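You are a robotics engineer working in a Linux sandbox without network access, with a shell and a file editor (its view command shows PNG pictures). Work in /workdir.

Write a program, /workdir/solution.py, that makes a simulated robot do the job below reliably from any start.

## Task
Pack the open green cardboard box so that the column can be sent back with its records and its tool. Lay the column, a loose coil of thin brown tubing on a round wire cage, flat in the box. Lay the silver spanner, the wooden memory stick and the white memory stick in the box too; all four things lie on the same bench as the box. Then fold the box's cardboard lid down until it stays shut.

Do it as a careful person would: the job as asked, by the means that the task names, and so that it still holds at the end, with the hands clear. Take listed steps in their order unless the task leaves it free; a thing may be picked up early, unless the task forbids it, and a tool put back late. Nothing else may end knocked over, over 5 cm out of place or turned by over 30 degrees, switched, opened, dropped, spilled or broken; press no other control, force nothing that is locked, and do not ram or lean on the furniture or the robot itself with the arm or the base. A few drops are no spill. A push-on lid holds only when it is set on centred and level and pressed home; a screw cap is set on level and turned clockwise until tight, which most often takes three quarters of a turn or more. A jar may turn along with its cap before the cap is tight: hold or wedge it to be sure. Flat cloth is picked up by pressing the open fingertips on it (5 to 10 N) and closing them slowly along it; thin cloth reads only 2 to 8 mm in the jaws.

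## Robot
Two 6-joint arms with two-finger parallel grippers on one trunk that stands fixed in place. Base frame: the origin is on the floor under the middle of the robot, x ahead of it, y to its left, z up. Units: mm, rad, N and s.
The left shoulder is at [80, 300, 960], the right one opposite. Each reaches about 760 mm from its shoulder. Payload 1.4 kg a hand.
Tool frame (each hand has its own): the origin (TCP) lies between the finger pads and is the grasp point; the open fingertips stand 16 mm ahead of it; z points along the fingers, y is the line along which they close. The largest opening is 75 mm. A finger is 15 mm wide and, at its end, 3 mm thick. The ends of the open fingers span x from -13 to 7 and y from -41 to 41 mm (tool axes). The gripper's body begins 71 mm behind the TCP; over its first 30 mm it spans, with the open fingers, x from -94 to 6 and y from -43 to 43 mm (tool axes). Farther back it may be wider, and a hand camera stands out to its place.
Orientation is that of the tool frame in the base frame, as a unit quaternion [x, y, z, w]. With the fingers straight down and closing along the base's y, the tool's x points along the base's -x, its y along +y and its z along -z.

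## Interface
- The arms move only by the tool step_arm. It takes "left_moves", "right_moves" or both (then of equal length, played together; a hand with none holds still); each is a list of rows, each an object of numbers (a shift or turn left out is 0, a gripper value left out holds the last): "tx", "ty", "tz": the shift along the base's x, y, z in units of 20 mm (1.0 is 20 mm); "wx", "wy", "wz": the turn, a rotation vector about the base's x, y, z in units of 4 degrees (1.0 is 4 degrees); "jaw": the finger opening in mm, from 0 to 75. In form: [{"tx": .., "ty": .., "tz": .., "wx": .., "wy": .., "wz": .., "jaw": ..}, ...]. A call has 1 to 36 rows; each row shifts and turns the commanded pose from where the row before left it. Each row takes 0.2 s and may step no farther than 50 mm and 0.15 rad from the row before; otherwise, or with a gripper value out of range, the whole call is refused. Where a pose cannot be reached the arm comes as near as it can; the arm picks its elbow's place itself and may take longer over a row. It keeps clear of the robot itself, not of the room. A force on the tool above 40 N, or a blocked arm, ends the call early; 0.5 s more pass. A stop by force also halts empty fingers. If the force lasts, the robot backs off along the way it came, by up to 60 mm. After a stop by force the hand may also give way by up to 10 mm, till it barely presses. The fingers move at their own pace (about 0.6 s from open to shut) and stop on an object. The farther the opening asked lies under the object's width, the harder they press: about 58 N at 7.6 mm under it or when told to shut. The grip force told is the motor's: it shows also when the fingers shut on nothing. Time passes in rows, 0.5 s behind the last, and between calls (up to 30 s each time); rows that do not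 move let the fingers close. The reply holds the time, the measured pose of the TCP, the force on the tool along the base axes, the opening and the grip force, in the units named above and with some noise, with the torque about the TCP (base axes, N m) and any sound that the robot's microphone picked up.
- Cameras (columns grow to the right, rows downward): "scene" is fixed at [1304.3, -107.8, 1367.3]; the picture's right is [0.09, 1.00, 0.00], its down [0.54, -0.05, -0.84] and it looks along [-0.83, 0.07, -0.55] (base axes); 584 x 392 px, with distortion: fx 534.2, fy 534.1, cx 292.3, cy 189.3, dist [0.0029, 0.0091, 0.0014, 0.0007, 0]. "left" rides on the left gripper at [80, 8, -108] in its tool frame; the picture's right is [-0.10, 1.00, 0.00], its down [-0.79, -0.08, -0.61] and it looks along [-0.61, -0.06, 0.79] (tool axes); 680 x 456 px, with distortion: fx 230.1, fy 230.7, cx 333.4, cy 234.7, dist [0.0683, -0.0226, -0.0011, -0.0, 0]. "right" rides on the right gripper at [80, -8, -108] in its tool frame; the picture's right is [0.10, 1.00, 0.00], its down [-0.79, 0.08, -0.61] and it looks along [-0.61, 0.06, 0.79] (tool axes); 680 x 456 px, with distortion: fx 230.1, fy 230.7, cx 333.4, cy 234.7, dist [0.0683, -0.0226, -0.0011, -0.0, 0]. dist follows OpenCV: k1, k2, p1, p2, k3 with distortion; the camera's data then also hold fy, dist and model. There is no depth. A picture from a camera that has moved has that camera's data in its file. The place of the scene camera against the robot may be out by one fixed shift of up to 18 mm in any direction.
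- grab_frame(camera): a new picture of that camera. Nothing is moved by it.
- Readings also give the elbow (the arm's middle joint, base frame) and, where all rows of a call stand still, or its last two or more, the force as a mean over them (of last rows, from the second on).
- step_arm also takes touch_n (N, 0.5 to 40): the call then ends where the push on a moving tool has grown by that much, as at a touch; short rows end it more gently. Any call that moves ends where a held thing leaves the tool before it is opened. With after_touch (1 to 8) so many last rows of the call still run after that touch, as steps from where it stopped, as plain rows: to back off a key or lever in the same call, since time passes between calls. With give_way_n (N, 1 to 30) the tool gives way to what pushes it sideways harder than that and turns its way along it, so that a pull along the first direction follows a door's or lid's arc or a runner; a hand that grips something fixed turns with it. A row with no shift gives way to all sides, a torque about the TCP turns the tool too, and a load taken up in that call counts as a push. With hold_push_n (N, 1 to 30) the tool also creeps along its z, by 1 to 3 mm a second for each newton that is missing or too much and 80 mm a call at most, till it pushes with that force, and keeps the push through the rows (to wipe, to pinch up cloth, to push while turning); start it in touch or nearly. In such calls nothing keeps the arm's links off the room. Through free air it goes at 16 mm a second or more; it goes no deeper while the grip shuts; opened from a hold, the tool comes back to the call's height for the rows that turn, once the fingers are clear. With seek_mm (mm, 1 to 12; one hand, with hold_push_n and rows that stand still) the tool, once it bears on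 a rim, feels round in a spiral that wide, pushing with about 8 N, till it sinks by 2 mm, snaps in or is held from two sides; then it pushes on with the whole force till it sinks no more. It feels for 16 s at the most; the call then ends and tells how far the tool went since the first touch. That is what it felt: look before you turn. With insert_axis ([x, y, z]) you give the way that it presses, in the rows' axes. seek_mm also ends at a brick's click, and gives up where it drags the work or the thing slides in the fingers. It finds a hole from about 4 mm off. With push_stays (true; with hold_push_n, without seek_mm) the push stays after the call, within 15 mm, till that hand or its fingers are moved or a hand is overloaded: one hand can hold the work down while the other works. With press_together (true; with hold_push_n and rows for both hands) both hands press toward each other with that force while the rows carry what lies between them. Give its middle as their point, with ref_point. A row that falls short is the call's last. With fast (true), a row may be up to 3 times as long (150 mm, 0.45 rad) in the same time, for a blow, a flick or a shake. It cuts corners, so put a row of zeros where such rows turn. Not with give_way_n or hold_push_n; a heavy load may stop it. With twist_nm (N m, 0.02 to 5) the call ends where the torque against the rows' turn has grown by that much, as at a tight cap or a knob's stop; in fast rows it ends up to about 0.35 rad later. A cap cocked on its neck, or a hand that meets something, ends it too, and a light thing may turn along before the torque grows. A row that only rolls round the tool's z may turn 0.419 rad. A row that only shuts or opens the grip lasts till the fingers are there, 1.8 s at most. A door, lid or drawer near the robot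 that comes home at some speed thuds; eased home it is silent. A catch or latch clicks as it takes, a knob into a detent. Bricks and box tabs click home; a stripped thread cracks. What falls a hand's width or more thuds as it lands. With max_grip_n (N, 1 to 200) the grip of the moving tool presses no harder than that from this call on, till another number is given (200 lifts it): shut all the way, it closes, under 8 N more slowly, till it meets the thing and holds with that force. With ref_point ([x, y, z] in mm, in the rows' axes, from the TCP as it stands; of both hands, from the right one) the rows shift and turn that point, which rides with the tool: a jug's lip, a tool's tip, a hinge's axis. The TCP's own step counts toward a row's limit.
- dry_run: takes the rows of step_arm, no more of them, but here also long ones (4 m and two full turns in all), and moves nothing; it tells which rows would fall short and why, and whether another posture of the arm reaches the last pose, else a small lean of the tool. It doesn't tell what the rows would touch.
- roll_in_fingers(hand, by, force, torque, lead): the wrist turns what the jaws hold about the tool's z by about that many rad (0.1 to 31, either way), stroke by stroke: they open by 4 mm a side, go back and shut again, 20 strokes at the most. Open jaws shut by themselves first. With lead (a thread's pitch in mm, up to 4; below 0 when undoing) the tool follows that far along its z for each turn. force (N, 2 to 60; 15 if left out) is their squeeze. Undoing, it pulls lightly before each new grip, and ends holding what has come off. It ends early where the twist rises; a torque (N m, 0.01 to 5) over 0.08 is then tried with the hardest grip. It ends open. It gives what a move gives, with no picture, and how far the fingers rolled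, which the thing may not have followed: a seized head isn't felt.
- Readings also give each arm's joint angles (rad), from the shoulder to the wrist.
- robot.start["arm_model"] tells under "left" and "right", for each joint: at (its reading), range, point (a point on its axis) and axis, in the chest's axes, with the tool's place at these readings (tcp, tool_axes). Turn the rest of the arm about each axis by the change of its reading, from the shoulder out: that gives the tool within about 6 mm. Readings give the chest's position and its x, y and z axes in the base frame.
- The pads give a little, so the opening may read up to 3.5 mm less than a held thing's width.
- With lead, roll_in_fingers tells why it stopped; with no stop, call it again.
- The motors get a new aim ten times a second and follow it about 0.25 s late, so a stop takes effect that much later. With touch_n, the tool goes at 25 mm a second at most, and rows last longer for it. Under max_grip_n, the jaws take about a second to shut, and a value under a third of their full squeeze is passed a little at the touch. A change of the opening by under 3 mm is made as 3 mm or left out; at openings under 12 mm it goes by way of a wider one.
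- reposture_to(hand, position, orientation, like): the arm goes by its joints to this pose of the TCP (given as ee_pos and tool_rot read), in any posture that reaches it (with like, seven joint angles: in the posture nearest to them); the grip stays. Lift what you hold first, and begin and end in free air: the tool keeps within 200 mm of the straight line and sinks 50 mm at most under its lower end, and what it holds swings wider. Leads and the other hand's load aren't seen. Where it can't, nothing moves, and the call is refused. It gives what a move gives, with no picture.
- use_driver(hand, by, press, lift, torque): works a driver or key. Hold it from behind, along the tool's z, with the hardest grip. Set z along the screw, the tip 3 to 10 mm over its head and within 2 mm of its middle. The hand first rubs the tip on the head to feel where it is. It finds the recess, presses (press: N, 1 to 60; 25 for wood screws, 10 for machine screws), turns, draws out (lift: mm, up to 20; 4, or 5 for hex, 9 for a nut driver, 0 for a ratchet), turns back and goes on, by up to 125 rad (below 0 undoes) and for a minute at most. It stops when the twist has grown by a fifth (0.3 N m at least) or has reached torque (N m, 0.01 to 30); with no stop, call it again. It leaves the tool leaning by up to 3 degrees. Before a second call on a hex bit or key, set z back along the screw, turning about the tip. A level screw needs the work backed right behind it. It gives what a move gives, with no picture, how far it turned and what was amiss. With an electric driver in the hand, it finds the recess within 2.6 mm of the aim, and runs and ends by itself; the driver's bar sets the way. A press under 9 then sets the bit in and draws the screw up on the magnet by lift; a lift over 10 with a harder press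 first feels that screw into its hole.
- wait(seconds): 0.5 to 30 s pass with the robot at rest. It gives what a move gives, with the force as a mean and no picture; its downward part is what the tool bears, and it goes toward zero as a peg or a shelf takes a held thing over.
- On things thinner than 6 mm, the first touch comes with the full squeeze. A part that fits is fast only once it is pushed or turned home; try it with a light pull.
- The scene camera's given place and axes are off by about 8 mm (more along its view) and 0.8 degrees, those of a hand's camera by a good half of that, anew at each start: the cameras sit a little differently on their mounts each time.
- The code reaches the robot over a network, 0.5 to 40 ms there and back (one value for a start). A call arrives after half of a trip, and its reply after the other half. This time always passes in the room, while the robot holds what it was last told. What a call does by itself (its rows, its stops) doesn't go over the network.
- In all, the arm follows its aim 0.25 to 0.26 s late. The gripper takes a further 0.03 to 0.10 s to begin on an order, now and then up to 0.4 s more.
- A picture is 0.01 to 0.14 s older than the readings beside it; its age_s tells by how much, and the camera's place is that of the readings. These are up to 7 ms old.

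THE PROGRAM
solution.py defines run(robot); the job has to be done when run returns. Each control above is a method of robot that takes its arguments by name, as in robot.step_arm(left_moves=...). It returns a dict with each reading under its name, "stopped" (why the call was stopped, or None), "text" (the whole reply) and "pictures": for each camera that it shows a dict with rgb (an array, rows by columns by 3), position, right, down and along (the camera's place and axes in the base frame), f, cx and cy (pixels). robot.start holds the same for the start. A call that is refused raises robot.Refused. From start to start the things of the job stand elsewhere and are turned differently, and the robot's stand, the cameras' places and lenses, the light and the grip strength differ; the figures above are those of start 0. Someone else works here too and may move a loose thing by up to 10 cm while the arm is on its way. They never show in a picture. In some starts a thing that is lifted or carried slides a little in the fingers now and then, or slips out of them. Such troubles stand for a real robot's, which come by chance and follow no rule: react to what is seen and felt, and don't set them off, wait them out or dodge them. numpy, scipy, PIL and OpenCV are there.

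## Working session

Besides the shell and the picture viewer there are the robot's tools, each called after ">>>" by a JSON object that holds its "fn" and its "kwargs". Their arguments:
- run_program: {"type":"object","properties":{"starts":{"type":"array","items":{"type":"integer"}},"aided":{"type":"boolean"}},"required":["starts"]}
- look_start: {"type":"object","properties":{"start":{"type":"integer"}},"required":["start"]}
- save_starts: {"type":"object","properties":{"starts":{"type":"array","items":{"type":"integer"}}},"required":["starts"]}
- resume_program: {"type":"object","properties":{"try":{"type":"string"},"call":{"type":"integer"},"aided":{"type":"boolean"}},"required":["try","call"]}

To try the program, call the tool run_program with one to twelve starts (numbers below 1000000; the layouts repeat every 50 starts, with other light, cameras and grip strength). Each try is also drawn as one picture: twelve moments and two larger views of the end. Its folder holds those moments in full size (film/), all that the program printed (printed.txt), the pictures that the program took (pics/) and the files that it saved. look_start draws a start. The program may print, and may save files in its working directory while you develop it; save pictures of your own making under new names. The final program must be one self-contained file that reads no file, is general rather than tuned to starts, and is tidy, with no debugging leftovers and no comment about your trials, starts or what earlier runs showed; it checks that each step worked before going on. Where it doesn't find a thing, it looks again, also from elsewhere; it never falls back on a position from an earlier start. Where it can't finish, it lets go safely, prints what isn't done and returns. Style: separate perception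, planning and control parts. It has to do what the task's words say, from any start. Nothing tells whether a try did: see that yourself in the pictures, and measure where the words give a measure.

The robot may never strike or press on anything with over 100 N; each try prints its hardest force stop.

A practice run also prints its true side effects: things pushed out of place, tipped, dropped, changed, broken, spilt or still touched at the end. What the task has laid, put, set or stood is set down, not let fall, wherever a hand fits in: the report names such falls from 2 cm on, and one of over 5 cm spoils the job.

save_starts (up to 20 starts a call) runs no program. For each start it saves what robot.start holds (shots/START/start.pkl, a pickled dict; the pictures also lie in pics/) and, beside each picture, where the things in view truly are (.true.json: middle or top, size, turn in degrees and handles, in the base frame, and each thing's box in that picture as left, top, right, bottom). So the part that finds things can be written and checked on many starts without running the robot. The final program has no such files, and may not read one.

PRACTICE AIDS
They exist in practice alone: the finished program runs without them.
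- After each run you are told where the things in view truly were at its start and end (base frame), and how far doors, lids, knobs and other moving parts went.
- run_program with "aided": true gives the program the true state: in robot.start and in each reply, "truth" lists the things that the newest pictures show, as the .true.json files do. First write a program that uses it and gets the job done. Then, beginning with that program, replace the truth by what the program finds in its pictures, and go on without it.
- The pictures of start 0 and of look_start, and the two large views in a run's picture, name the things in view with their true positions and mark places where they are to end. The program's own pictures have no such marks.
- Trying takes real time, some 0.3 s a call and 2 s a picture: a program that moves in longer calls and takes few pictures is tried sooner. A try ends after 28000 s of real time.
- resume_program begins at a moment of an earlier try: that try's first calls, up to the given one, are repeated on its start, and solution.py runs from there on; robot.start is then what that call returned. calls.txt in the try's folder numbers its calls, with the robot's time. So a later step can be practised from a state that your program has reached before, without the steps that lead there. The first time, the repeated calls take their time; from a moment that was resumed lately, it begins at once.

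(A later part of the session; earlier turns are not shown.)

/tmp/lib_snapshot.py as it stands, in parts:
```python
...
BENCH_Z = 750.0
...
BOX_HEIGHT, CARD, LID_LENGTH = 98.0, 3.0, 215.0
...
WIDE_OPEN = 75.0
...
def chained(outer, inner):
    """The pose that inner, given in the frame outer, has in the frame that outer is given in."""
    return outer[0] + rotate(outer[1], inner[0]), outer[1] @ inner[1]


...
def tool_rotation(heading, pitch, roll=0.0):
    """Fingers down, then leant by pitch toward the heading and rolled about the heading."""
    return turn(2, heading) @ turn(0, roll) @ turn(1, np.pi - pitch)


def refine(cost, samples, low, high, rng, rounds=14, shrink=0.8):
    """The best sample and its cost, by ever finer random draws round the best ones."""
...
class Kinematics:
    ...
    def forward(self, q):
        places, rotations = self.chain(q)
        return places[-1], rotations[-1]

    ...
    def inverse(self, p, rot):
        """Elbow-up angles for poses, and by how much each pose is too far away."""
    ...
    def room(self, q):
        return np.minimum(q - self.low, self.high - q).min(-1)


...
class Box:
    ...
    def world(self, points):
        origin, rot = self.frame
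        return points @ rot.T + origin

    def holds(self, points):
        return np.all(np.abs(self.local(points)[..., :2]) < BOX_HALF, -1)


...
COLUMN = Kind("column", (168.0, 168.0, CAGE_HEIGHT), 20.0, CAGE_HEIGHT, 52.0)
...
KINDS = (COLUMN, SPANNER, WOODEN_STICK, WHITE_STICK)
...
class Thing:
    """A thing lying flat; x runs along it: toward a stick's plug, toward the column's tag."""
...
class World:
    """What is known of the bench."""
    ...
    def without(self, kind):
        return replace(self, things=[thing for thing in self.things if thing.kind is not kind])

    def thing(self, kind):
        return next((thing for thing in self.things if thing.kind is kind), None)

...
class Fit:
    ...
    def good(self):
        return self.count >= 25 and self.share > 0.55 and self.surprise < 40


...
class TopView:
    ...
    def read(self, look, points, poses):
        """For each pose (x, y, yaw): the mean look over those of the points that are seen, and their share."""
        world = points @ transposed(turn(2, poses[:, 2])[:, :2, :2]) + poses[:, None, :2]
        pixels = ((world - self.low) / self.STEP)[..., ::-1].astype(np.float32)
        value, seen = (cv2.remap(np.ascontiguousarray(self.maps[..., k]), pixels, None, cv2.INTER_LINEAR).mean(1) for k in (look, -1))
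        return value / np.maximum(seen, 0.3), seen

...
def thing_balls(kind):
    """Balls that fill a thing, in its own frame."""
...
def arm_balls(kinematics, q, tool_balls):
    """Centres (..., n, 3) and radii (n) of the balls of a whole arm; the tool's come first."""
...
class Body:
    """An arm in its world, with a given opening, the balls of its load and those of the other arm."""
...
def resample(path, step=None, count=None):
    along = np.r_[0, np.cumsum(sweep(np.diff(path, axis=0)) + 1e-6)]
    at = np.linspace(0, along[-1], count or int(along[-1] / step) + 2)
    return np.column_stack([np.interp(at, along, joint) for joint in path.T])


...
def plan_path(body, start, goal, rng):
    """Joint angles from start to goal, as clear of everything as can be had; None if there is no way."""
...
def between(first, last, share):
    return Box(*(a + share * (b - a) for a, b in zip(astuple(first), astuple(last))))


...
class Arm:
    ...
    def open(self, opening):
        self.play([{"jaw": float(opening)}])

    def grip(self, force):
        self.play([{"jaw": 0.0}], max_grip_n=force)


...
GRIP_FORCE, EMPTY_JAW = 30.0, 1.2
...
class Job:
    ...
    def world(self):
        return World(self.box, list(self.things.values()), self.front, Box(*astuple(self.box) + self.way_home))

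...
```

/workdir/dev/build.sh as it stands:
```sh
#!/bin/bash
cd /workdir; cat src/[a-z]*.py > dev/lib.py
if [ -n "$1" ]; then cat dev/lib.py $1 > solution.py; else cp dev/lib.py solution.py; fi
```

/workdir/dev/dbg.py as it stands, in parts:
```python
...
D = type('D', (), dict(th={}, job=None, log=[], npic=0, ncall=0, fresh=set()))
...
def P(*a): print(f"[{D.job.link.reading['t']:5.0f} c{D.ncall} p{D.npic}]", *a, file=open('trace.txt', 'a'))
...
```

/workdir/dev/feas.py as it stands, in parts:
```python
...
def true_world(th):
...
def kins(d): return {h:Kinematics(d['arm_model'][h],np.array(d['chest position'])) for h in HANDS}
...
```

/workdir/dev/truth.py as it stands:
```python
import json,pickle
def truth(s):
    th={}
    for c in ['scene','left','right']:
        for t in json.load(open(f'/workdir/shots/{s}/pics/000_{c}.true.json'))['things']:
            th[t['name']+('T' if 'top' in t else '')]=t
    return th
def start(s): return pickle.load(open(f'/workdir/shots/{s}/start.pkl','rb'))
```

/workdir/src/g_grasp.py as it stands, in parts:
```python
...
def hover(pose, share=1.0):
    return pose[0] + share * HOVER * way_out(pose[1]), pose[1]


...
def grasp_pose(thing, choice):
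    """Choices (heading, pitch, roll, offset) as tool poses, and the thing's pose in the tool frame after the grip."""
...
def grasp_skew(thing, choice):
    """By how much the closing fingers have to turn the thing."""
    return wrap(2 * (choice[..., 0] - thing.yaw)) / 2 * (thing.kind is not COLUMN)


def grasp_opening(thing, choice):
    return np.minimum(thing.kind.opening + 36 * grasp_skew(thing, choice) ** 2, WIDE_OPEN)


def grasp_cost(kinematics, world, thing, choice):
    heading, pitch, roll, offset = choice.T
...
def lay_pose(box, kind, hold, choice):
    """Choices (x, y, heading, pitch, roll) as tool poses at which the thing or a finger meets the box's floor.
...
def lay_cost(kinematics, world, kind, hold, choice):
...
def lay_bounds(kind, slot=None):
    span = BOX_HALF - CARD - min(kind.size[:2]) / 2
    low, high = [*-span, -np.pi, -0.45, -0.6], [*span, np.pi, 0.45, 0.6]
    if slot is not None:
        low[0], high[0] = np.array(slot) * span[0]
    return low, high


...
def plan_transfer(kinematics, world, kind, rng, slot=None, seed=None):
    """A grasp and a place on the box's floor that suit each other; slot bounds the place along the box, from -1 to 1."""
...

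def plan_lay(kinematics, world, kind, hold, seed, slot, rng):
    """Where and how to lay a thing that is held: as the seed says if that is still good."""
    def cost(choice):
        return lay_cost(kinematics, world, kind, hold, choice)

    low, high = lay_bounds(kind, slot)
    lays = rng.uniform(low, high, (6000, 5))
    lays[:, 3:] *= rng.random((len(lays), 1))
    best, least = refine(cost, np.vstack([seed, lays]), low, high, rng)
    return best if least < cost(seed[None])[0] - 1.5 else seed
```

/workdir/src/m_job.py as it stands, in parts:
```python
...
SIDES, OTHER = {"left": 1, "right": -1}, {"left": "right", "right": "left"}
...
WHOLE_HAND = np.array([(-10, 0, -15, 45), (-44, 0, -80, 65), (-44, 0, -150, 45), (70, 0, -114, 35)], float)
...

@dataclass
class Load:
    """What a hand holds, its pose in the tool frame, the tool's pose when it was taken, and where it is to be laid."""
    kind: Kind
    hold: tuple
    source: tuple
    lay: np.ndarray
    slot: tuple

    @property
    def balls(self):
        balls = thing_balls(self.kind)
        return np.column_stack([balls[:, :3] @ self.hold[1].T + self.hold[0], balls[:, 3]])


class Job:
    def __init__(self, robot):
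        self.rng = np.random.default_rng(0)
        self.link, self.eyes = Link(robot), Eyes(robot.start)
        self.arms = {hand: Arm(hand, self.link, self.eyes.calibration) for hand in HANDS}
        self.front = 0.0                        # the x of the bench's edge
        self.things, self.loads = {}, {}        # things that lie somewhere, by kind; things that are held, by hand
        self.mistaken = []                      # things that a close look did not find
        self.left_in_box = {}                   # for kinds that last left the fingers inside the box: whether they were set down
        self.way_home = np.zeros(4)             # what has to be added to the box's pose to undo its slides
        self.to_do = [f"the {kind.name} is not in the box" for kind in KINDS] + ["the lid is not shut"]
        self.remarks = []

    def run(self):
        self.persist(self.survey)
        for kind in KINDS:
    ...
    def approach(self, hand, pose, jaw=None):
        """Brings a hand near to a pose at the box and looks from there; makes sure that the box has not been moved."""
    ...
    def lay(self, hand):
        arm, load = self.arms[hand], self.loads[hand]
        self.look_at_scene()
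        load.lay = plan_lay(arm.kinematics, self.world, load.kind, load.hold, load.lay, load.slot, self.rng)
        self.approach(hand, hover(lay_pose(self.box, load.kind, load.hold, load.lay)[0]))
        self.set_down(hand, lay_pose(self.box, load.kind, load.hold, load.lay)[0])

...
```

```bash
cd /workdir/dev; OMP_NUM_THREADS=1 timeout 570 python feas8.py 0 3 9 11 25 26 27 29 30 39 12 35 16 15 2 17 > /tmp/feas8.txt 2>&1; cat /tmp/feas8.txt
```

```text
0 spanne at [-47.   9.] yaw -87 wall 24 other 1: left stage 79 = 66+2 turn 0 skew 61 33s
0 wooden at [-122.   22.] yaw 104 wall 8 other 28: left stage 55 = 40+9 turn -20 skew 36 71s
0 white  at [-124.  -57.] yaw 130 wall 3 other 27: right stage 62 = 59+3 turn 0 skew -29 69s
3 spanne at [63.  0.] yaw -100 wall 33 other 11: right stage 33 = 23+6 turn 0 skew -20 35s
3 wooden at [75. 66.] yaw -162 wall 19 other 1: left stage 25 = 20+1 turn 0 skew 12 55s
3 white  at [-17.  15.] yaw -93 wall 67 other 6: left stage 38 = 27+1 turn -35 skew -29 8s
9 spanne at [-59. -27.] yaw 118 wall 11 other 15: right stage 29 = 28+2 turn 0 skew 35 20s
9 wooden at [24. 30.] yaw 42 wall 47 other 11: right stage 36 = 34+1 turn 0 skew 7 2s
9 white  at [-105.   42.] yaw 143 wall 20 other 2: left stage 5 = 5+1 turn 0 skew 18 2s
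11 spanne at [64. -9.] yaw -90 wall 25 other 19: right stage 22 = 21+1 turn 0 skew -10 3s
11 wooden at [-115.   74.] yaw -153 wall 0 other 6: left stage 131 = 115+20 turn 0 skew -5 2s
11 white  at [68. 69.] yaw -153 wall 18 other 2: right stage 48 = 39+5 turn 35 skew 20 9s
25 spanne at [-77. -22.] yaw -52 wall 19 other 13: left stage 17 = 12+4 turn 0 skew -12 7s
25 wooden at [ 22. -12.] yaw 105 wall 60 other 3: right stage 62 = 58+7 turn 0 skew -38 2s
25 white  at [ 47. -41.] yaw -27 wall 47 other 10: right stage 38 = 35+3 turn 0 skew 5 3s
26 spanne at [-116.  -24.] yaw 100 wall 8 other 55: right stage 56 = 45+9 turn 0 skew 9 73s
26 wooden at [ 40. -17.] yaw -133 wall 59 other 11: left stage 38 = 34+2 turn 0 skew -34 2s
26 white  at [-42. -78.] yaw -55 wall 5 other 14: right stage 67 = 70+8 turn 0 skew -43 39s
27 spanne at [93. 13.] yaw -85 wall 20 other 40: right stage 30 = 28+2 turn 0 skew -9 63s
27 wooden at [-20. -31.] yaw 141 wall 47 other 0: left stage 9 = 3+2 turn 0 skew -4 3s
27 white  at [99. 54.] yaw -99 wall 27 other 16: left stage 28 = 21+1 turn 0 skew -16 57s
29 spanne at [-92.  -4.] yaw 124 wall 7 other 23: left stage 7 = 5+3 turn 0 skew 20 3s
29 wooden at [65. 24.] yaw -90 wall 48 other 4: right stage 32 = 27+2 turn 0 skew -34 34s
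29 white  at [-79.  91.] yaw -176 wall 3 other 39: left stage 87 = 73+1 turn 20 skew -3 34s
30 spanne at [68.  4.] yaw -96 wall 29 other 21: right stage 25 = 22+3 turn 0 skew 0 8s
30 wooden at [117. -65.] yaw -74 wall 7 other 1: right stage 59 = 52+2 turn -55 skew 36 34s
30 white  at [118.  15.] yaw -125 wall 10 other 25: right stage 22 = 16+1 turn 0 skew -31 30s
39 spanne at [-19. -84.] yaw -6 wall 2 other 4: right stage 59 = 57+5 turn 0 skew 6 55s
39 wooden at [25. -1.] yaw -160 wall 84 other 4: right stage 2 = 1+2 turn 0 skew -1 2s
39 white  at [-36. -47.] yaw 99 wall 35 other 4: right stage 74 = 65+1 turn 20 skew -29 30s
12 spanne at [-60. -33.] yaw -58 wall 6 other 5: right stage 38 = 37+2 turn 0 skew 49 14s
12 wooden at [-87.  69.] yaw -1 wall 24 other 8: left stage 47 = 38+3 turn 0 skew -35 34s
12 white  at [125.  78.] yaw -104 wall 3 other 11: left stage 80 = 55+9 turn -100 skew 10 17s
35 spanne at [-98.  36.] yaw -59 wall 3 other 8: left stage 13 = 8+5 turn 0 skew 25 3s
35 wooden at [23. 15.] yaw 147 wall 66 other 9: left stage 12 = 3+2 turn 0 skew 4 3s
35 white  at [-111.   -2.] yaw -77 wall 22 other 5: right stage 66 = 53+7 turn 0 skew 62 31s
16 spanne at [106. -13.] yaw 110 wall 7 other 47: right stage 19 = 13+2 turn 0 skew 31 41s
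16 wooden at [-48. -21.] yaw -97 wall 51 other 18: left stage 15 = 10+2 turn 0 skew 3 9s
16 white  at [116.  40.] yaw -77 wall 17 other 33: left stage 76 = 67+3 turn 0 skew -31 70s
15 spanne at [107. -25.] yaw 106 wall 10 other 41: right stage 28 = 14+3 turn 0 skew 30 71s
```

```bash
cd /workdir; cat > /tmp/e9.py <<'EOF'
import sys
sys.path.insert(0,'/workdir/dev'); from ed import *
g='g_grasp.py';f='m_job.py'
sub(g,'''def grasp_opening(thing, choice):
    return np.minimum(thing.kind.opening + 36 * grasp_skew(thing, choice) ** 2, WIDE_OPEN)
''','''def grasp_opening(thing, choice):
    """Wider for a skew grasp, and narrower on the box's floor, where there is little room."""
    in_box = thing.ground > BENCH_Z + CARD / 2
    return np.minimum(thing.kind.opening - 10 * in_box + 36 * grasp_skew(thing, choice) ** 2, WIDE_OPEN)
''')
between(g,'def plan_lay(',None,'''@dataclass
class Load:
    """What a hand holds, its pose in the tool frame, the tool's pose when it was taken, and where it is to be laid."""
    kind: Kind
    hold: tuple
    source: tuple
    lay: np.ndarray
    slot: tuple
    tried: tuple = ()                   # lays that have not worked

    @property
    def balls(self):
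        balls = thing_balls(self.kind)
        return np.column_stack([balls[:, :3] @ self.hold[1].T + self.hold[0], balls[:, 3]])


def plan_lay(kinematics, world, load, rng):
    """Where and how to lay a load: as was planned if that is still good."""
    def cost(choice):
        shunned = sum(np.exp(-np.sum(((choice - lay) / [25, 25, 0.4, 0.2, 0.2]) ** 2, 1)) for lay in load.tried)
        return lay_cost(kinematics, world, load.kind, load.hold, choice) + 10 * shunned

    low, high = lay_bounds(load.kind, load.slot)
    lays = rng.uniform(low, high, (6000, 5))
    lays[:, 3:] *= rng.random((len(lays), 1))
    best, least = refine(cost, np.vstack([load.lay, lays]), low, high, rng)
    return best if least < cost(load.lay[None])[0] - 1.5 else load.lay


''')
between(f,'@dataclass\nclass Load','class Job','')
sub(f,'''plan_lay(arm.kinematics, self.world, load.kind, load.hold, load.lay, load.slot, self.rng)
        self.approach(hand, hover(lay_pose(self.box, load.kind, load.hold, load.lay)[0]))
''','''plan_lay(arm.kinematics, self.world, load, self.rng)
        self.approach(hand, hover(lay_pose(self.box, load.kind, load.hold, load.lay)[0]))
        load.tried += (load.lay,)
''')
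EOF
python /tmp/e9.py; dev/build.sh dev/dbg.py; cd dev; cat > feas9.py <<'EOF'
# how far do carry paths lead beyond the bench's edge?
from feas import *
from multiprocessing import Pool
BY={k.name:k for k in KINDS}
def job(s):
    d=start(s);K=kins(d);rng=np.random.default_rng(0);W=pickle.load(open(f'/tmp/world{s}.pkl','rb'));_,T=true_world(truth(s));out=f'{s}: '
    for k in KINDS:
        box,things,front,home=W[k.name]
        w=World(box,[Thing(BY[n],c,y) for n,c,y in things if n!=k.name]+[T[k]],front,home)
        h='left' if k is COLUMN and T[k].centre[1]>0 else 'right'
        tr=plan_transfer(K[h],w,k,rng);pose,hold=grasp_pose(T[k],tr.grasp);load=Load(k,hold,pose,tr.lay,None)
        o=OTHER[h];oq=K[o].inverse(np.array([340.0,450*SIDES[o],970]),tool_rotation(-0.35*SIDES[o],0.25))[0]
        body=Body(K[h],w.without(k),k.grip_width,load.balls,arm_balls(K[o],oq,WHOLE_HAND))
        p=plan_path(body,K[h].inverse(*hover(pose))[0],K[h].inverse(*hover(lay_pose(box,k,hold,tr.lay)[0]))[0],rng)
        if p is None: out+=' none |';continue
        p=resample(p,5);c=chained(K[h].forward(p),hold)[0];off=(c[:,0]<front+10)&~box.holds(c)
        out+=f' {k.name[:4]} from {c[0,0]-front:.0f} min {c[~box.holds(c),0].min()-front:.0f} max {c[:,0].max()-front:.0f} off {off.mean():.2f} top {c[:,2].max()-750:.0f} inbox {box.holds(c).mean():.2f}|'
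    return out
with Pool(2) as p:
    for o in p.imap(job,range(40)): print(o,flush=True)
EOF
OMP_NUM_THREADS=1 timeout 570 python feas9.py > /tmp/feas9.txt 2>&1; python - <<'EOF'
import re,numpy as np
t=open('/tmp/feas9.txt').read()
a=np.array(re.findall(r'from (\S+) min (\S+) max (\S+) off (\S+) top (\S+) inbox ([\d.]+)',t),float)
print(len(a),t.count('none'),'off>0:',(a[:,3]>0).sum(),'mean off',a[:,3].mean(),'top',np.percentile(a[:,4],[10,50,90,100]),'inbox',a[:,5].mean(),'max x',np.percentile(a[:,2],[50,90,100]))
for l in t.split('\n'):
    for p in l.split('|'):
        if 'none' in p or re.search(r'off (?!0.00)',p): print(l[:3],p)
EOF
```

```text
160 0 off>0: 2 mean off 0.00225 top [141.  156.5 425.1 597. ] inbox 0.462125 max x [229.5 293.  344. ]
8:  8:  colu from 90 min -54 max 239 off 0.35 top 357 inbox 0.10
17:  wood from 10 min 10 max 203 off 0.01 top 148 inbox 0.70
```

```bash
cd /workdir; cp dev/dbg.py dev/dbg_drop.py; cat >> dev/dbg_drop.py <<'EOF'

# ---- development: let one thing go above the box, to try the recovery
_set_down = Job.set_down
def set_down(self, hand, pose):
    kind = self.loads[hand].kind
    if not hasattr(D, 'victim'): D.victim = KINDS[1 + int(self.world.home.x) % 3]
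    if kind is D.victim:
        D.victim = None; a = self.arms[hand]; P('TEST DROP', kind.name); print('test drop', kind.name)
        a.open(a.jaw + 12); a.grip(GRIP_FORCE)
    return _set_down(self, hand, pose)
Job.set_down = set_down
EOF
dev/build.sh dev/dbg_drop.py
```

```text
(no output)
```

>>> {"fn": "run_program", "kwargs": {"starts": [25,26,27,29,35,39,3,0], "aided": true}}

```text
start 25: the program ran to its end; ended at 509 s after 388 calls; force stops 0; side effects: white stick was dropped, not set down; white memory stick was let fall 8 cm into its place; picture: runs/018_start25/film.png
truly, at the start (base frame, mm): capillary column middle [578.0, 309.0, 767.0], turned 144.0 degrees; column box top [548.0, -47.0, 753.0], turned -84.0 degrees; wooden memory stick middle [484.0, -249.0, 755.0], turned -52.0 degrees; white memory stick middle [485.0, -331.0, 754.0], turned 1.0 degrees; 10 mm spanner middle [537.0, -401.0, 753.0], turned -20.0 degrees; column box lid middle [636.0, -37.0, 955.0], turned to 79.9 degrees (shut 0.0, open 100.0); column box middle [548.0, -47.0, 799.0], turned -84.0 degrees
truly, at the end (base frame, mm): capillary column middle [539.0, -7.0, 771.0], turned 83.0 degrees; column box top [548.0, -44.0, 753.0], turned -84.0 degrees; wooden memory stick middle [563.0, 1.0, 759.0], turned -23.0 degrees; white memory stick middle [538.0, -266.0, 759.0], turned -35.0 degrees; 10 mm spanner middle [529.0, -135.0, 757.0], turned 35.0 degrees; column box lid middle [633.0, -34.0, 955.0], turned to 78.5 degrees (shut 0.0, open 100.0)
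truly, parts that move: column box lid turns from 0 (shut) to 100 (open) degrees: 79.9 at the start, 78.5 to 79.9 on the way, 78.5 at the end; vortex cup slides from 0 (shut) to 3 (open) mm: -0 at the start, -0 to -0 on the way, -0 at the end
test drop white memory stick
Setback: the white memory stick has slipped out
Setback: the fingers have not got a good hold of the white memory stick
Setback: the fingers have not got a good hold of the white memory stick
Setback: the fingers have not got a good hold of the white memory stick
Setback: the fingers have not got a good hold of the white memory stick
Setback: the fingers have not got a good hold of the white memory stick
Not finished, as the fingers have not got a good hold of the white memory stick: the white memory stick is not in the box; the lid is not shut

start 26: the program ran to its end; ended at 429 s after 310 calls; force stops 0; side effects: none; picture: runs/018_start26/film.png
truly, at the start (base frame, mm): capillary column middle [488.0, 303.0, 767.0], turned -3.0 degrees; column box top [472.0, -81.0, 753.0], turned -29.0 degrees; wooden memory stick middle [425.0, -312.0, 755.0], turned -150.0 degrees; white memory stick middle [425.0, -400.0, 754.0], turned 135.0 degrees; 10 mm spanner middle [530.0, -431.0, 753.0], turned -134.0 degrees; column box lid middle [515.0, -3.0, 955.0], turned to 79.9 degrees (shut 0.0, open 100.0); column box middle [472.0, -81.0, 799.0], turned -29.0 degrees; headspace cap middle [755.0, -310.0, 821.0], turned -90.0 degrees; headspace vial middle [755.0, -310.0, 787.0], turned -90.0 degrees; vial cap middle [754.0, -250.0, 782.0], turned -90.0 degrees; headspace cap middle [763.0, -362.0, 821.0], turned -90.0 degrees; sample vial middle [754.0, -250.0, 768.0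], turned -90.0 degrees; headspace cap middle [755.0, -414.0, 821.0], turned -90.0 degrees; vial cap middle [754.0, -193.0, 782.0], turned -90.0 degrees; vial cap middle [754.0, -150.0, 782.0], turned -90.0 degrees; sample vial middle [754.0, -150.0, 768.0], turned -90.0 degrees
truly, at the end (base frame, mm): capillary column middle [435.0, -58.0, 771.0], turned 0.0 degrees; wooden memory stick middle [436.0, -57.0, 759.0], turned -150.0 degrees; white memory stick middle [475.0, -167.0, 758.0], turned -175.0 degrees; 10 mm spanner middle [528.0, -138.0, 757.0], turned -108.0 degrees; column box lid middle [467.0, -83.0, 849.0], turned to -0.0 degrees (shut 0.0, open 100.0); column box middle [467.0, -83.0, 799.0], turned -29.0 degrees; headspace cap middle [755.0, -414.0, 821.0], turned -90.0 degrees
truly, parts that move: column box lid turns from 0 (shut) to 100 (open) degrees: 79.9 at the start, -0 to 79.9 on the way, -0 at the end; vortex switch turns from -10 (shut) to 10 (open) degrees: -10 at the start, -10 to -10 on the way, -10 at the end
Setback: the right arm was stopped in row 3 (right hand): the held thing left the tool; the commanded pose is now the measured one
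test drop spanner
Setback: the spanner has slipped out
The box is packed and shut.

start 27: the program ran to its end; ended at 394 s after 286 calls; force stops 0; side effects: spanner was dropped, not set down; 10 mm spanner was let fall 12 cm into its place; picture: runs/018_start27/film.png
truly, at the start (base frame, mm): capillary column middle [523.0, 351.0, 767.0], turned 104.0 degrees; column box top [536.0, 55.0, 753.0], turned -86.0 degrees; wooden memory stick middle [438.0, -283.0, 755.0], turned 148.0 degrees; white memory stick middle [459.0, -417.0, 754.0], turned -104.0 degrees; 10 mm spanner middle [605.0, -298.0, 753.0], turned -12.0 degrees; column box lid middle [625.0, 61.0, 955.0], turned to 79.9 degrees (shut 0.0, open 100.0); column box middle [536.0, 55.0, 799.0], turned -86.0 degrees; headspace cap middle [805.0, -310.0, 821.0], turned -90.0 degrees; headspace vial middle [805.0, -310.0, 787.0], turned -90.0 degrees; vial cap middle [804.0, -250.0, 782.0], turned -90.0 degrees; headspace cap middle [813.0, -362.0, 821.0], turned -90.0 degrees; headspace cap middle [805.0, -414.0, 821.0], turned -90.0 degrees; vial cap middle [804.0, -193.0, 782.0], turned -90.0 degrees; headspace vial middle [813.0, -362.0, 787.0], turned -90.0 degrees; headspace vial middle [805.0, -414.0, 787.0], turned -90.0 degrees; vial cap middle [804.0, -150.0, 782.0], turned -90.0 degrees
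truly, at the end (base frame, mm): capillary column middle [517.0, 109.0, 771.0], turned 46.0 degrees; white memory stick middle [535.0, -54.0, 758.0], turned 11.0 degrees; 10 mm spanner middle [527.0, -16.0, 757.0], turned 20.0 degrees; column box lid middle [537.0, 54.0, 849.0], turned to -0.0 degrees (shut 0.0, open 100.0)
truly, parts that move: column box lid turns from 0 (shut) to 100 (open) degrees: 79.9 at the start, -0 to 86.6 on the way, -0 at the end
test drop spanner
Setback: the spanner has slipped out
The box is packed and shut.

start 29: the program ran to its end; ended at 540 s after 355 calls; force stops 0; side effects: wood stick tipped; spanner was dropped, not set down; 10 mm spanner was let fall 6 cm into its place; picture: runs/018_start29/film.png
truly, at the start (base frame, mm): capillary column middle [532.0, 287.0, 767.0], turned -92.0 degrees; column box top [515.0, -10.0, 753.0], turned -36.0 degrees; wooden memory stick middle [518.0, -237.0, 755.0], turned 132.0 degrees; white memory stick middle [461.0, -363.0, 754.0], turned 134.0 degrees; 10 mm spanner middle [591.0, -347.0, 753.0], turned -13.0 degrees; column box lid middle [567.0, 62.0, 955.0], turned to 79.9 degrees (shut 0.0, open 100.0); column box middle [515.0, -10.0, 799.0], turned -36.0 degrees; headspace cap middle [805.0, -260.0, 821.0], turned -90.0 degrees; headspace cap middle [805.0, -364.0, 821.0], turned -90.0 degrees; headspace cap middle [813.0, -312.0, 821.0], turned -90.0 degrees; headspace vial middle [805.0, -260.0, 787.0], turned -90.0 degrees; headspace vial middle [805.0, -364.0, 787.0], turned -90.0 degrees; headspace vial middle [813.0, -312.0, 787.0], turned -90.0 degrees; vial cap middle [804.0, -200.0, 782.0], turned -90.0 degrees; vial cap middle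 [804.0, -143.0, 782.0], turned -90.0 degrees
truly, at the end (base frame, mm): capillary column middle [550.0, -31.0, 771.0], turned -94.0 degrees; column box top [508.0, -9.0, 753.0], turned -38.0 degrees; wooden memory stick middle [548.0, -64.0, 764.0], turned 82.0 degrees; 10 mm spanner middle [523.0, -44.0, 778.0], turned -12.0 degrees; column box lid middle [508.0, -9.0, 849.0], turned to -0.0 degrees (shut 0.0, open 100.0)
truly, parts that move: column box lid turns from 0 (shut) to 100 (open) degrees: 79.9 at the start, -0 to 94.5 on the way, -0 at the end; vortex switch turns from -10 (shut) to 10 (open) degrees: -10 at the start, -10 to -10 on the way, -10 at the end
test drop spanner
Setback: the spanner has slipped out
Setback: the spanner is not where it was seen
Setback: the spanner lies less handily than it did
Setback: the spanner lies less handily than it did
Setback: the spanner is not where it was seen
Setback: the right arm is held up
The box is packed and shut. The spanner went into the box and is nowhere else, but it is hidden.

start 35: the program ran to its end; ended at 508 s after 344 calls; force stops 0; side effects: spanner was dropped, not set down; 10 mm spanner was let fall 6 cm into its place; picture: runs/018_start35/film.png
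truly, at the start (base frame, mm): capillary column middle [556.0, 350.0, 767.0], turned -123.0 degrees; column box top [568.0, -3.0, 753.0], turned 2.0 degrees; wooden memory stick middle [401.0, -183.0, 755.0], turned -10.0 degrees; white memory stick middle [400.0, -309.0, 754.0], turned -23.0 degrees; 10 mm spanner middle [534.0, -255.0, 753.0], turned -96.0 degrees; column box lid middle [565.0, 86.0, 955.0], turned to 79.9 degrees (shut 0.0, open 100.0); column box middle [568.0, -3.0, 799.0], turned 2.0 degrees; headspace vial middle [805.0, -260.0, 787.0], turned -90.0 degrees
truly, at the end (base frame, mm): column box lid middle [577.0, -18.0, 849.0], turned to -0.0 degrees (shut 0.0, open 100.0)
truly, parts that move: column box lid turns from 0 (shut) to 100 (open) degrees: 79.9 at the start, -0 to 100 on the way, -0 at the end; vortex switch turns from -10 (shut) to 10 (open) degrees: -10 at the start, -10 to -10 on the way, -10 at the end
Setback: the spanner keeps being moved
test drop spanner
Setback: the spanner has slipped out
Setback: the left arm is held up
The box is packed and shut.

start 39: the program ran to its end; ended at 290 s after 230 calls; force stops 0; side effects: none; picture: runs/018_start39/film.png
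truly, at the start (base frame, mm): capillary column middle [453.0, 250.0, 767.0], turned 58.0 degrees; column box top [504.0, -53.0, 753.0], turned 13.0 degrees; wooden memory stick middle [405.0, -287.0, 755.0], turned -60.0 degrees; white memory stick middle [559.0, -348.0, 754.0], turned 89.0 degrees; 10 mm spanner middle [493.0, -405.0, 753.0], turned -6.0 degrees; column box lid middle [483.0, 33.0, 955.0], turned to 79.9 degrees (shut 0.0, open 100.0); column box middle [504.0, -53.0, 799.0], turned 13.0 degrees
truly, at the end (base frame, mm): column box lid middle [505.0, -54.0, 849.0], turned to -0.0 degrees (shut 0.0, open 100.0)
truly, parts that move: column box lid turns from 0 (shut) to 100 (open) degrees: 79.9 at the start, -0 to 79.9 on the way, -0 at the end; vortex switch turns from -10 (shut) to 10 (open) degrees: -10 at the start, -10 to -10 on the way, -10 at the end
test drop wooden memory stick
Setback: the wooden memory stick has slipped out
The box is packed and shut.

start 3: the program ran to its end; ended at 369 s after 266 calls; force stops 0; side effects: spanner was dropped, not set down; 10 mm spanner was let fall 7 cm into its place; picture: runs/018_start3/film.png
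truly, at the start (base frame, mm): capillary column middle [441.0, 377.0, 767.0], turned -100.0 degrees; column box top [508.0, 13.0, 753.0], turned -120.0 degrees; wooden memory stick middle [557.0, -227.0, 755.0], turned -156.0 degrees; white memory stick middle [489.0, -310.0, 754.0], turned 34.0 degrees; 10 mm spanner middle [603.0, -422.0, 753.0], turned 16.0 degrees; column box lid middle [585.0, -31.0, 955.0], turned to 79.9 degrees (shut 0.0, open 100.0); column box middle [508.0, 13.0, 799.0], turned -120.0 degrees; headspace cap middle [805.0, -260.0, 821.0], turned -90.0 degrees; headspace cap middle [805.0, -364.0, 821.0], turned -90.0 degrees; headspace cap middle [813.0, -312.0, 821.0], turned -90.0 degrees; headspace vial middle [805.0, -260.0, 787.0], turned -90.0 degrees; headspace vial middle [805.0, -364.0, 787.0], turned -90.0 degrees; headspace vial middle [813.0, -312.0, 787.0], turned -90.0 degrees; vial cap middle [804.0, -200.0, 782.0], turned -90.0 degrees; sample vial middle [804.0, -200.0, 768.0], turned -90.0 degrees; vial cap middle [804.0, -143.0, 782.0], turned -90.0 degrees
truly, at the end (base frame, mm): capillary column middle [524.0, 64.0, 771.0], turned -117.0 degrees; column box lid middle [508.0, 13.0, 849.0], turned to -0.0 degrees (shut 0.0, open 100.0)
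truly, parts that move: column box lid turns from 0 (shut) to 100 (open) degrees: 79.9 at the start, -0 to 79.9 on the way, -0 at the end; vortex switch turns from -10 (shut) to 10 (open) degrees: -10 at the start, -10 to -10 on the way, -10 at the end
test drop spanner
Setback: the spanner has slipped out
The box is packed and shut.

start 0: the program ran to its end; ended at 387 s after 270 calls; force stops 0; side effects: white memory stick was let fall 4 cm into its place; picture: runs/018_start0/film.png
truly, at the start (base frame, mm): capillary column middle [661.0, 278.0, 767.0], turned 115.0 degrees; column box top [600.0, -25.0, 753.0], turned -22.0 degrees; wooden memory stick middle [510.0, -304.0, 755.0], turned 107.0 degrees; white memory stick middle [516.0, -450.0, 754.0], turned -115.0 degrees; 10 mm spanner middle [618.0, -279.0, 753.0], turned 57.0 degrees; column box lid middle [633.0, 57.0, 955.0], turned to 79.9 degrees (shut 0.0, open 100.0); column box middle [600.0, -25.0, 799.0], turned -22.0 degrees
truly, at the end (base frame, mm): capillary column middle [615.0, -44.0, 771.0], turned 24.0 degrees; column box top [602.0, -27.0, 753.0], turned -22.0 degrees; wooden memory stick middle [617.0, -56.0, 759.0], turned 85.0 degrees; white memory stick middle [584.0, 12.0, 792.0], turned -176.0 degrees; 10 mm spanner middle [504.0, -1.0, 757.0], turned 79.0 degrees; column box lid middle [635.0, 56.0, 955.0], turned to 80.3 degrees (shut 0.0, open 100.0)
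truly, parts that move: column box lid turns from 0 (shut) to 100 (open) degrees: 79.9 at the start, 79.6 to 80.6 on the way, 80.3 at the end; second ctrl key slides from 0 (shut) to 3 (open) mm: -0 at the start, -0 to -0 on the way, -0 at the end; menu key slides from 0 (shut) to 3 (open) mm: -0 at the start, -0 to -0 on the way, -0 at the end; right key slides from 0 (shut) to 3 (open) mm: -0 at the start, -0 to -0 on the way, -0 at the end; pad zero key slides from 0 (shut) to 3 (open) mm: -0 at the start, -0 to -0 on the way, -0 at the end; down key slides from 0 (shut) to 3 (open) mm: -0 at the start, -0 to -0 on the way, -0 at the end; left key slides from 0 (shut) to 3 (open) mm: -0 at the start, -0 to -0 on the way, -0 at the end
Setback: the left arm is held up
Setback: the left arm is held up
test drop white memory stick
Setback: the white memory stick has slipped out
Setback: the white memory stick is not where it was seen
Setback: the white memory stick is not where it was seen
Setback: the white memory stick is not where it was seen
Setback: the white memory stick is not where it was seen
Setback: the white memory stick is not where it was seen
Not finished, as the white memory stick is not where it was seen: the white memory stick is not in the box; the lid is not shut
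```

```bash
cd /workdir; echo ---0; grep -v "   fit" runs/018_start0/trace.txt | cut -c1-170 | grep -B8 -A3 -m2 "SETBACK"; echo ---26;  grep -v "   fit" runs/018_start26/trace.txt | cut -c1-170 | grep -B6 -A10 -m1 "SETBACK"; echo ---35; cut -c1-170 runs/018_start35/trace.txt  | grep -B18 -A3 -m1 "SETBACK"
```

```text
---0
[   56 c26 p17]    travel left p [667.8 199.7 808.2] miss [-1.9 -0.  -0.1] F [-2.7, 0.5, 3.3] jaw 51.9 clear 27 4s
[   56 c28 p19]    is_there [-1.1  0.2 -0. ]
[   60 c32 p19]    settle left p [677.4 202.  768.6] miss [ 0.6  0.3 -0.4] F [-6.1, 0.4, 1.9] jaw 51.9
[   62 c33 p19]    grip left p [679.3 203.1 769.3] miss [2.5 1.4 0.3] F [-6.1, 0.7, 1.5] jaw 19.5
[   65 c35 p19] lay left
[   65 c36 p20]    plan_lay [49.6  3.3] [129.5   0.4  -0.9]
[   79 c41 p20]    travel left p [ 590.2 -109.9  899.1] miss [ 0.4 -0.7  4.7] F [-15.2, 9.8, -2.3] jaw 18.3 clear 29 14s
[   82 c46 p22]    BIGMISS left p [590.1 -93.1 859.5] miss [ 9.3 -7.2 19.1] F [1.8, -2.5, 3.3] jaw 18.3
[   84 c47 p22] SETBACK the left arm is held up
[   84 c47 p22] recover
[   84 c47 p22] pack column
[   84 c47 p22] lay left
[   84 c48 p23]    plan_lay [35.2 -7.7] [116.9  -4.   -3.6]
[   85 c49 p23]    travel left p [582.8 -84.6 839.4] miss [-3.1  2.4 -6.2] F [-8.0, 5.5, 0.1] jaw 18.3 clear 9 1s
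[   90 c55 p25]    travel left p [556.4 -60.7 813.6] miss [-0.1  0.9 -2.1] F [3.3, -2.2, -1.0] jaw 18.3 clear 13 5s
[   92 c57 p25]    BIGMISS left p [562.1 -68.3 795. ] miss [ 3.8 -1.4 11.8] F [-5.9, 4.2, 2.0] jaw 18.3
[   93 c58 p25]    BIGMISS left p [563.1 -70.  791.6] miss [ 4.8 -3.1  8.4] F [6.3, -2.5, 2.5] jaw 18.3
[   95 c61 p25]    settle left p [563.1 -70.4 789.9] miss [ 4.8 -3.5  6.7] F [3.0, -1.2, 3.6] jaw 18.3
[   97 c63 p25]    touch_down left p [563.2 -71.1 787.7] miss [ 4.5 -3.1 14.4] F [-5.5, 3.3, 7.2] jaw 18.3
[   98 c64 p25]    open left p [560.6 -69.3 773.6] miss [ 1.9 -1.3  0.3] F [-3.2, 1.9, 3.2] jaw 34.2
[  100 c66 p25] SETBACK the left arm is held up
[  100 c66 p25] recover
[  115 c74 p25]    travel left p [337.8 449.2 971.7] miss [-2.2 -0.8  1.7] F [-1.4, -1.3, -0.9] jaw 75.0 clear 104 12s
[  115 c74 p25] pack column
---26
[  123 c79 p35]    plan_transfer 2+2 grasp [44.4 13.7  0.1] 0.50 lay [ 76.8 -20.3] [-115.3   -0.9    0.1]
[  126 c80 p35]    travel right p [ 518.4 -445.7  806.6] miss [ 1.1 -1.1 -0.4] F [0.5, -0.5, 1.8] jaw 38.2 clear 37 3s
[  126 c82 p37]    is_there [ 0.8 -0.1 -0. ]
[  129 c85 p37]    settle right p [ 517.6 -442.4  773.7] miss [-1.5  1.2 -0.3] F [-1.4, 0.0, 1.1] jaw 38.2
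[  131 c87 p37]    touch_down right p [ 517.7 -442.5  767.8] miss [-1.8  0.8  6.8] F [0.8, -0.3, 5.5] jaw 37.8
[  133 c88 p37]    grip right p [ 517.4 -443.1  768. ] miss [-2.1  0.2  7. ] F [4.7, -1.5, 3.2] jaw 10.4
[  136 c90 p37] SETBACK the right arm was stopped in row 3 (right hand): the held thing left the tool; the commanded pose is now the measured one
[  136 c90 p37] recover
[  136 c91 p37]    open right p [ 518.9 -443.8  809.6] miss [-0.5  0.3  0.1] F [-3.2, 0.9, -0.6] jaw 24.1
[  142 c95 p37]    travel right p [ 339.  -447.8  972.2] miss [-1.   2.3  2.2] F [3.8, -3.0, 2.0] jaw 74.9 clear 104 2s
[  142 c95 p37] pack spanner
[  142 c98 p40]    spot wooden memory stick ['s', 'l', 'r'] 0.63 [ 423.7 -310.4] err [-0.7 -0. ] yaw 2
[  142 c98 p40]    spot spanner ['s', 'l', 'r'] 0.77 [ 529.6 -433.9] err [ 0.9 -0.7] yaw -1
[  142 c98 p40]    spot white memory stick ['s', 'l', 'r'] 0.75 [ 425.3 -399. ] err [ 0.6 -0.7] yaw 4
[  142 c98 p40]    plan_stage right None 4
[  142 c98 p40] pick right spanner None
[  142 c98 p40]    plan_transfer 2+2 grasp [42.4 12.2 -0. ] 0.56 lay [ 75.4 -20. ] [-117.9   -0.1   -2.6]
---35
[  132 c79 p30]    plan_stage right None 4
[  132 c79 p30] pick right spanner None
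[  132 c79 p30]    plan_transfer 1+2 grasp [81.5  9.7 -0.1] 0.47 lay [-76.8 -20.4] [-87.6  -0.3   1.5]
[  144 c81 p30]    travel left p [339.3 450.  971.1] miss [-0.7  0.   1.1] F [5.9, 3.2, 2.6] jaw 74.4 clear 101 12s
[  148 c82 p30]    travel right p [ 529.8 -264.3  843.5] miss [-3.  -0.4 -2.4] F [-13.4, -1.3, -0.7] jaw 74.8 clear 66 3s
[  148 c84 p32]    fit right BAD n22 0.92 s2 err [-0.7  3.1  0.4  0.2] off [ 0.3 -0.2  0.4 -4.7  1.8  2.1] doubt 2.6
[  148 c84 p32]    spot spanner ['r'] 0.72 [ 535.6 -249.6] err [0.6 2.5] yaw -1
[  148 c84 p32]    plan_transfer 1+2 grasp [83.3  9.4 -0.1] 0.47 lay [-76.7 -20.4] [-87.6  -0.    1.5]
[  150 c85 p32]    travel right p [ 533.5 -267.8  802.8] miss [-0.2 -1.5 -3.8] F [-9.5, -0.3, -0.1] jaw 37.8 clear 33 3s
[  150 c87 p34]    fit right ok  n29 0.83 s1 err [-0.7  3.1  0.4  0.2] off [ 0.2  0.1  0.4 -5.   1.8  2.1] doubt 2.2
[  150 c87 p34]    is_there None
[  152 c88 p34]    travel right p [ 534.7 -261.4  847. ] miss [ 1.7 -1.1  1.2] F [0.5, -0.9, -3.2] jaw 74.8 clear 67 2s
[  152 c90 p36]    fit right BAD n21 0.91 s1 err [-0.7  3.1  0.4  0.2] off [ 0.2  0.1  0.4 -5.   1.8  2.1] doubt 2.1
[  152 c90 p36]    spot spanner ['r'] 0.46 [ 374.7 -241.7] err [-178.9   82.3] yaw -172
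[  152 c90 p36]    plan_transfer 13+2 grasp [91.2 10.   4.6] -0.42 lay [-82.6 -21. ] [92.6  0.1  0.1]
[  156 c91 p36]    travel right p [ 379.5 -256.2  807.6] miss [2.5 0.8 0.1] F [5.8, -0.1, -0.9] jaw 37.8 clear 37 4s
[  156 c93 p38]    fit right ok  n43 0.84 s1 err [-0.8  3.1  0.4  0.3] off [ 0.3  0.1  0.2 -4.9  1.8  2.2] doubt 2.2
[  156 c93 p38]    is_there None
[  156 c93 p38] SETBACK the spanner keeps being moved
[  156 c93 p38] recover
[  163 c97 p38]    travel right p [ 340.3 -451.   970.3] miss [ 0.3 -1.   0.3] F [0.1, 0.7, -2.6] jaw 74.8 clear 104 3s
[  163 c97 p38] pack spanner
```

```bash
cd /workdir/dev; OMP_NUM_THREADS=1 python logs.py 018_start0 20 21 22 23 24 25; cp ../view/s.png ../view/s1.png;  OMP_NUM_THREADS=1 python logs.py 018_start35 32 34 36 35
```

```text
(no output)
```

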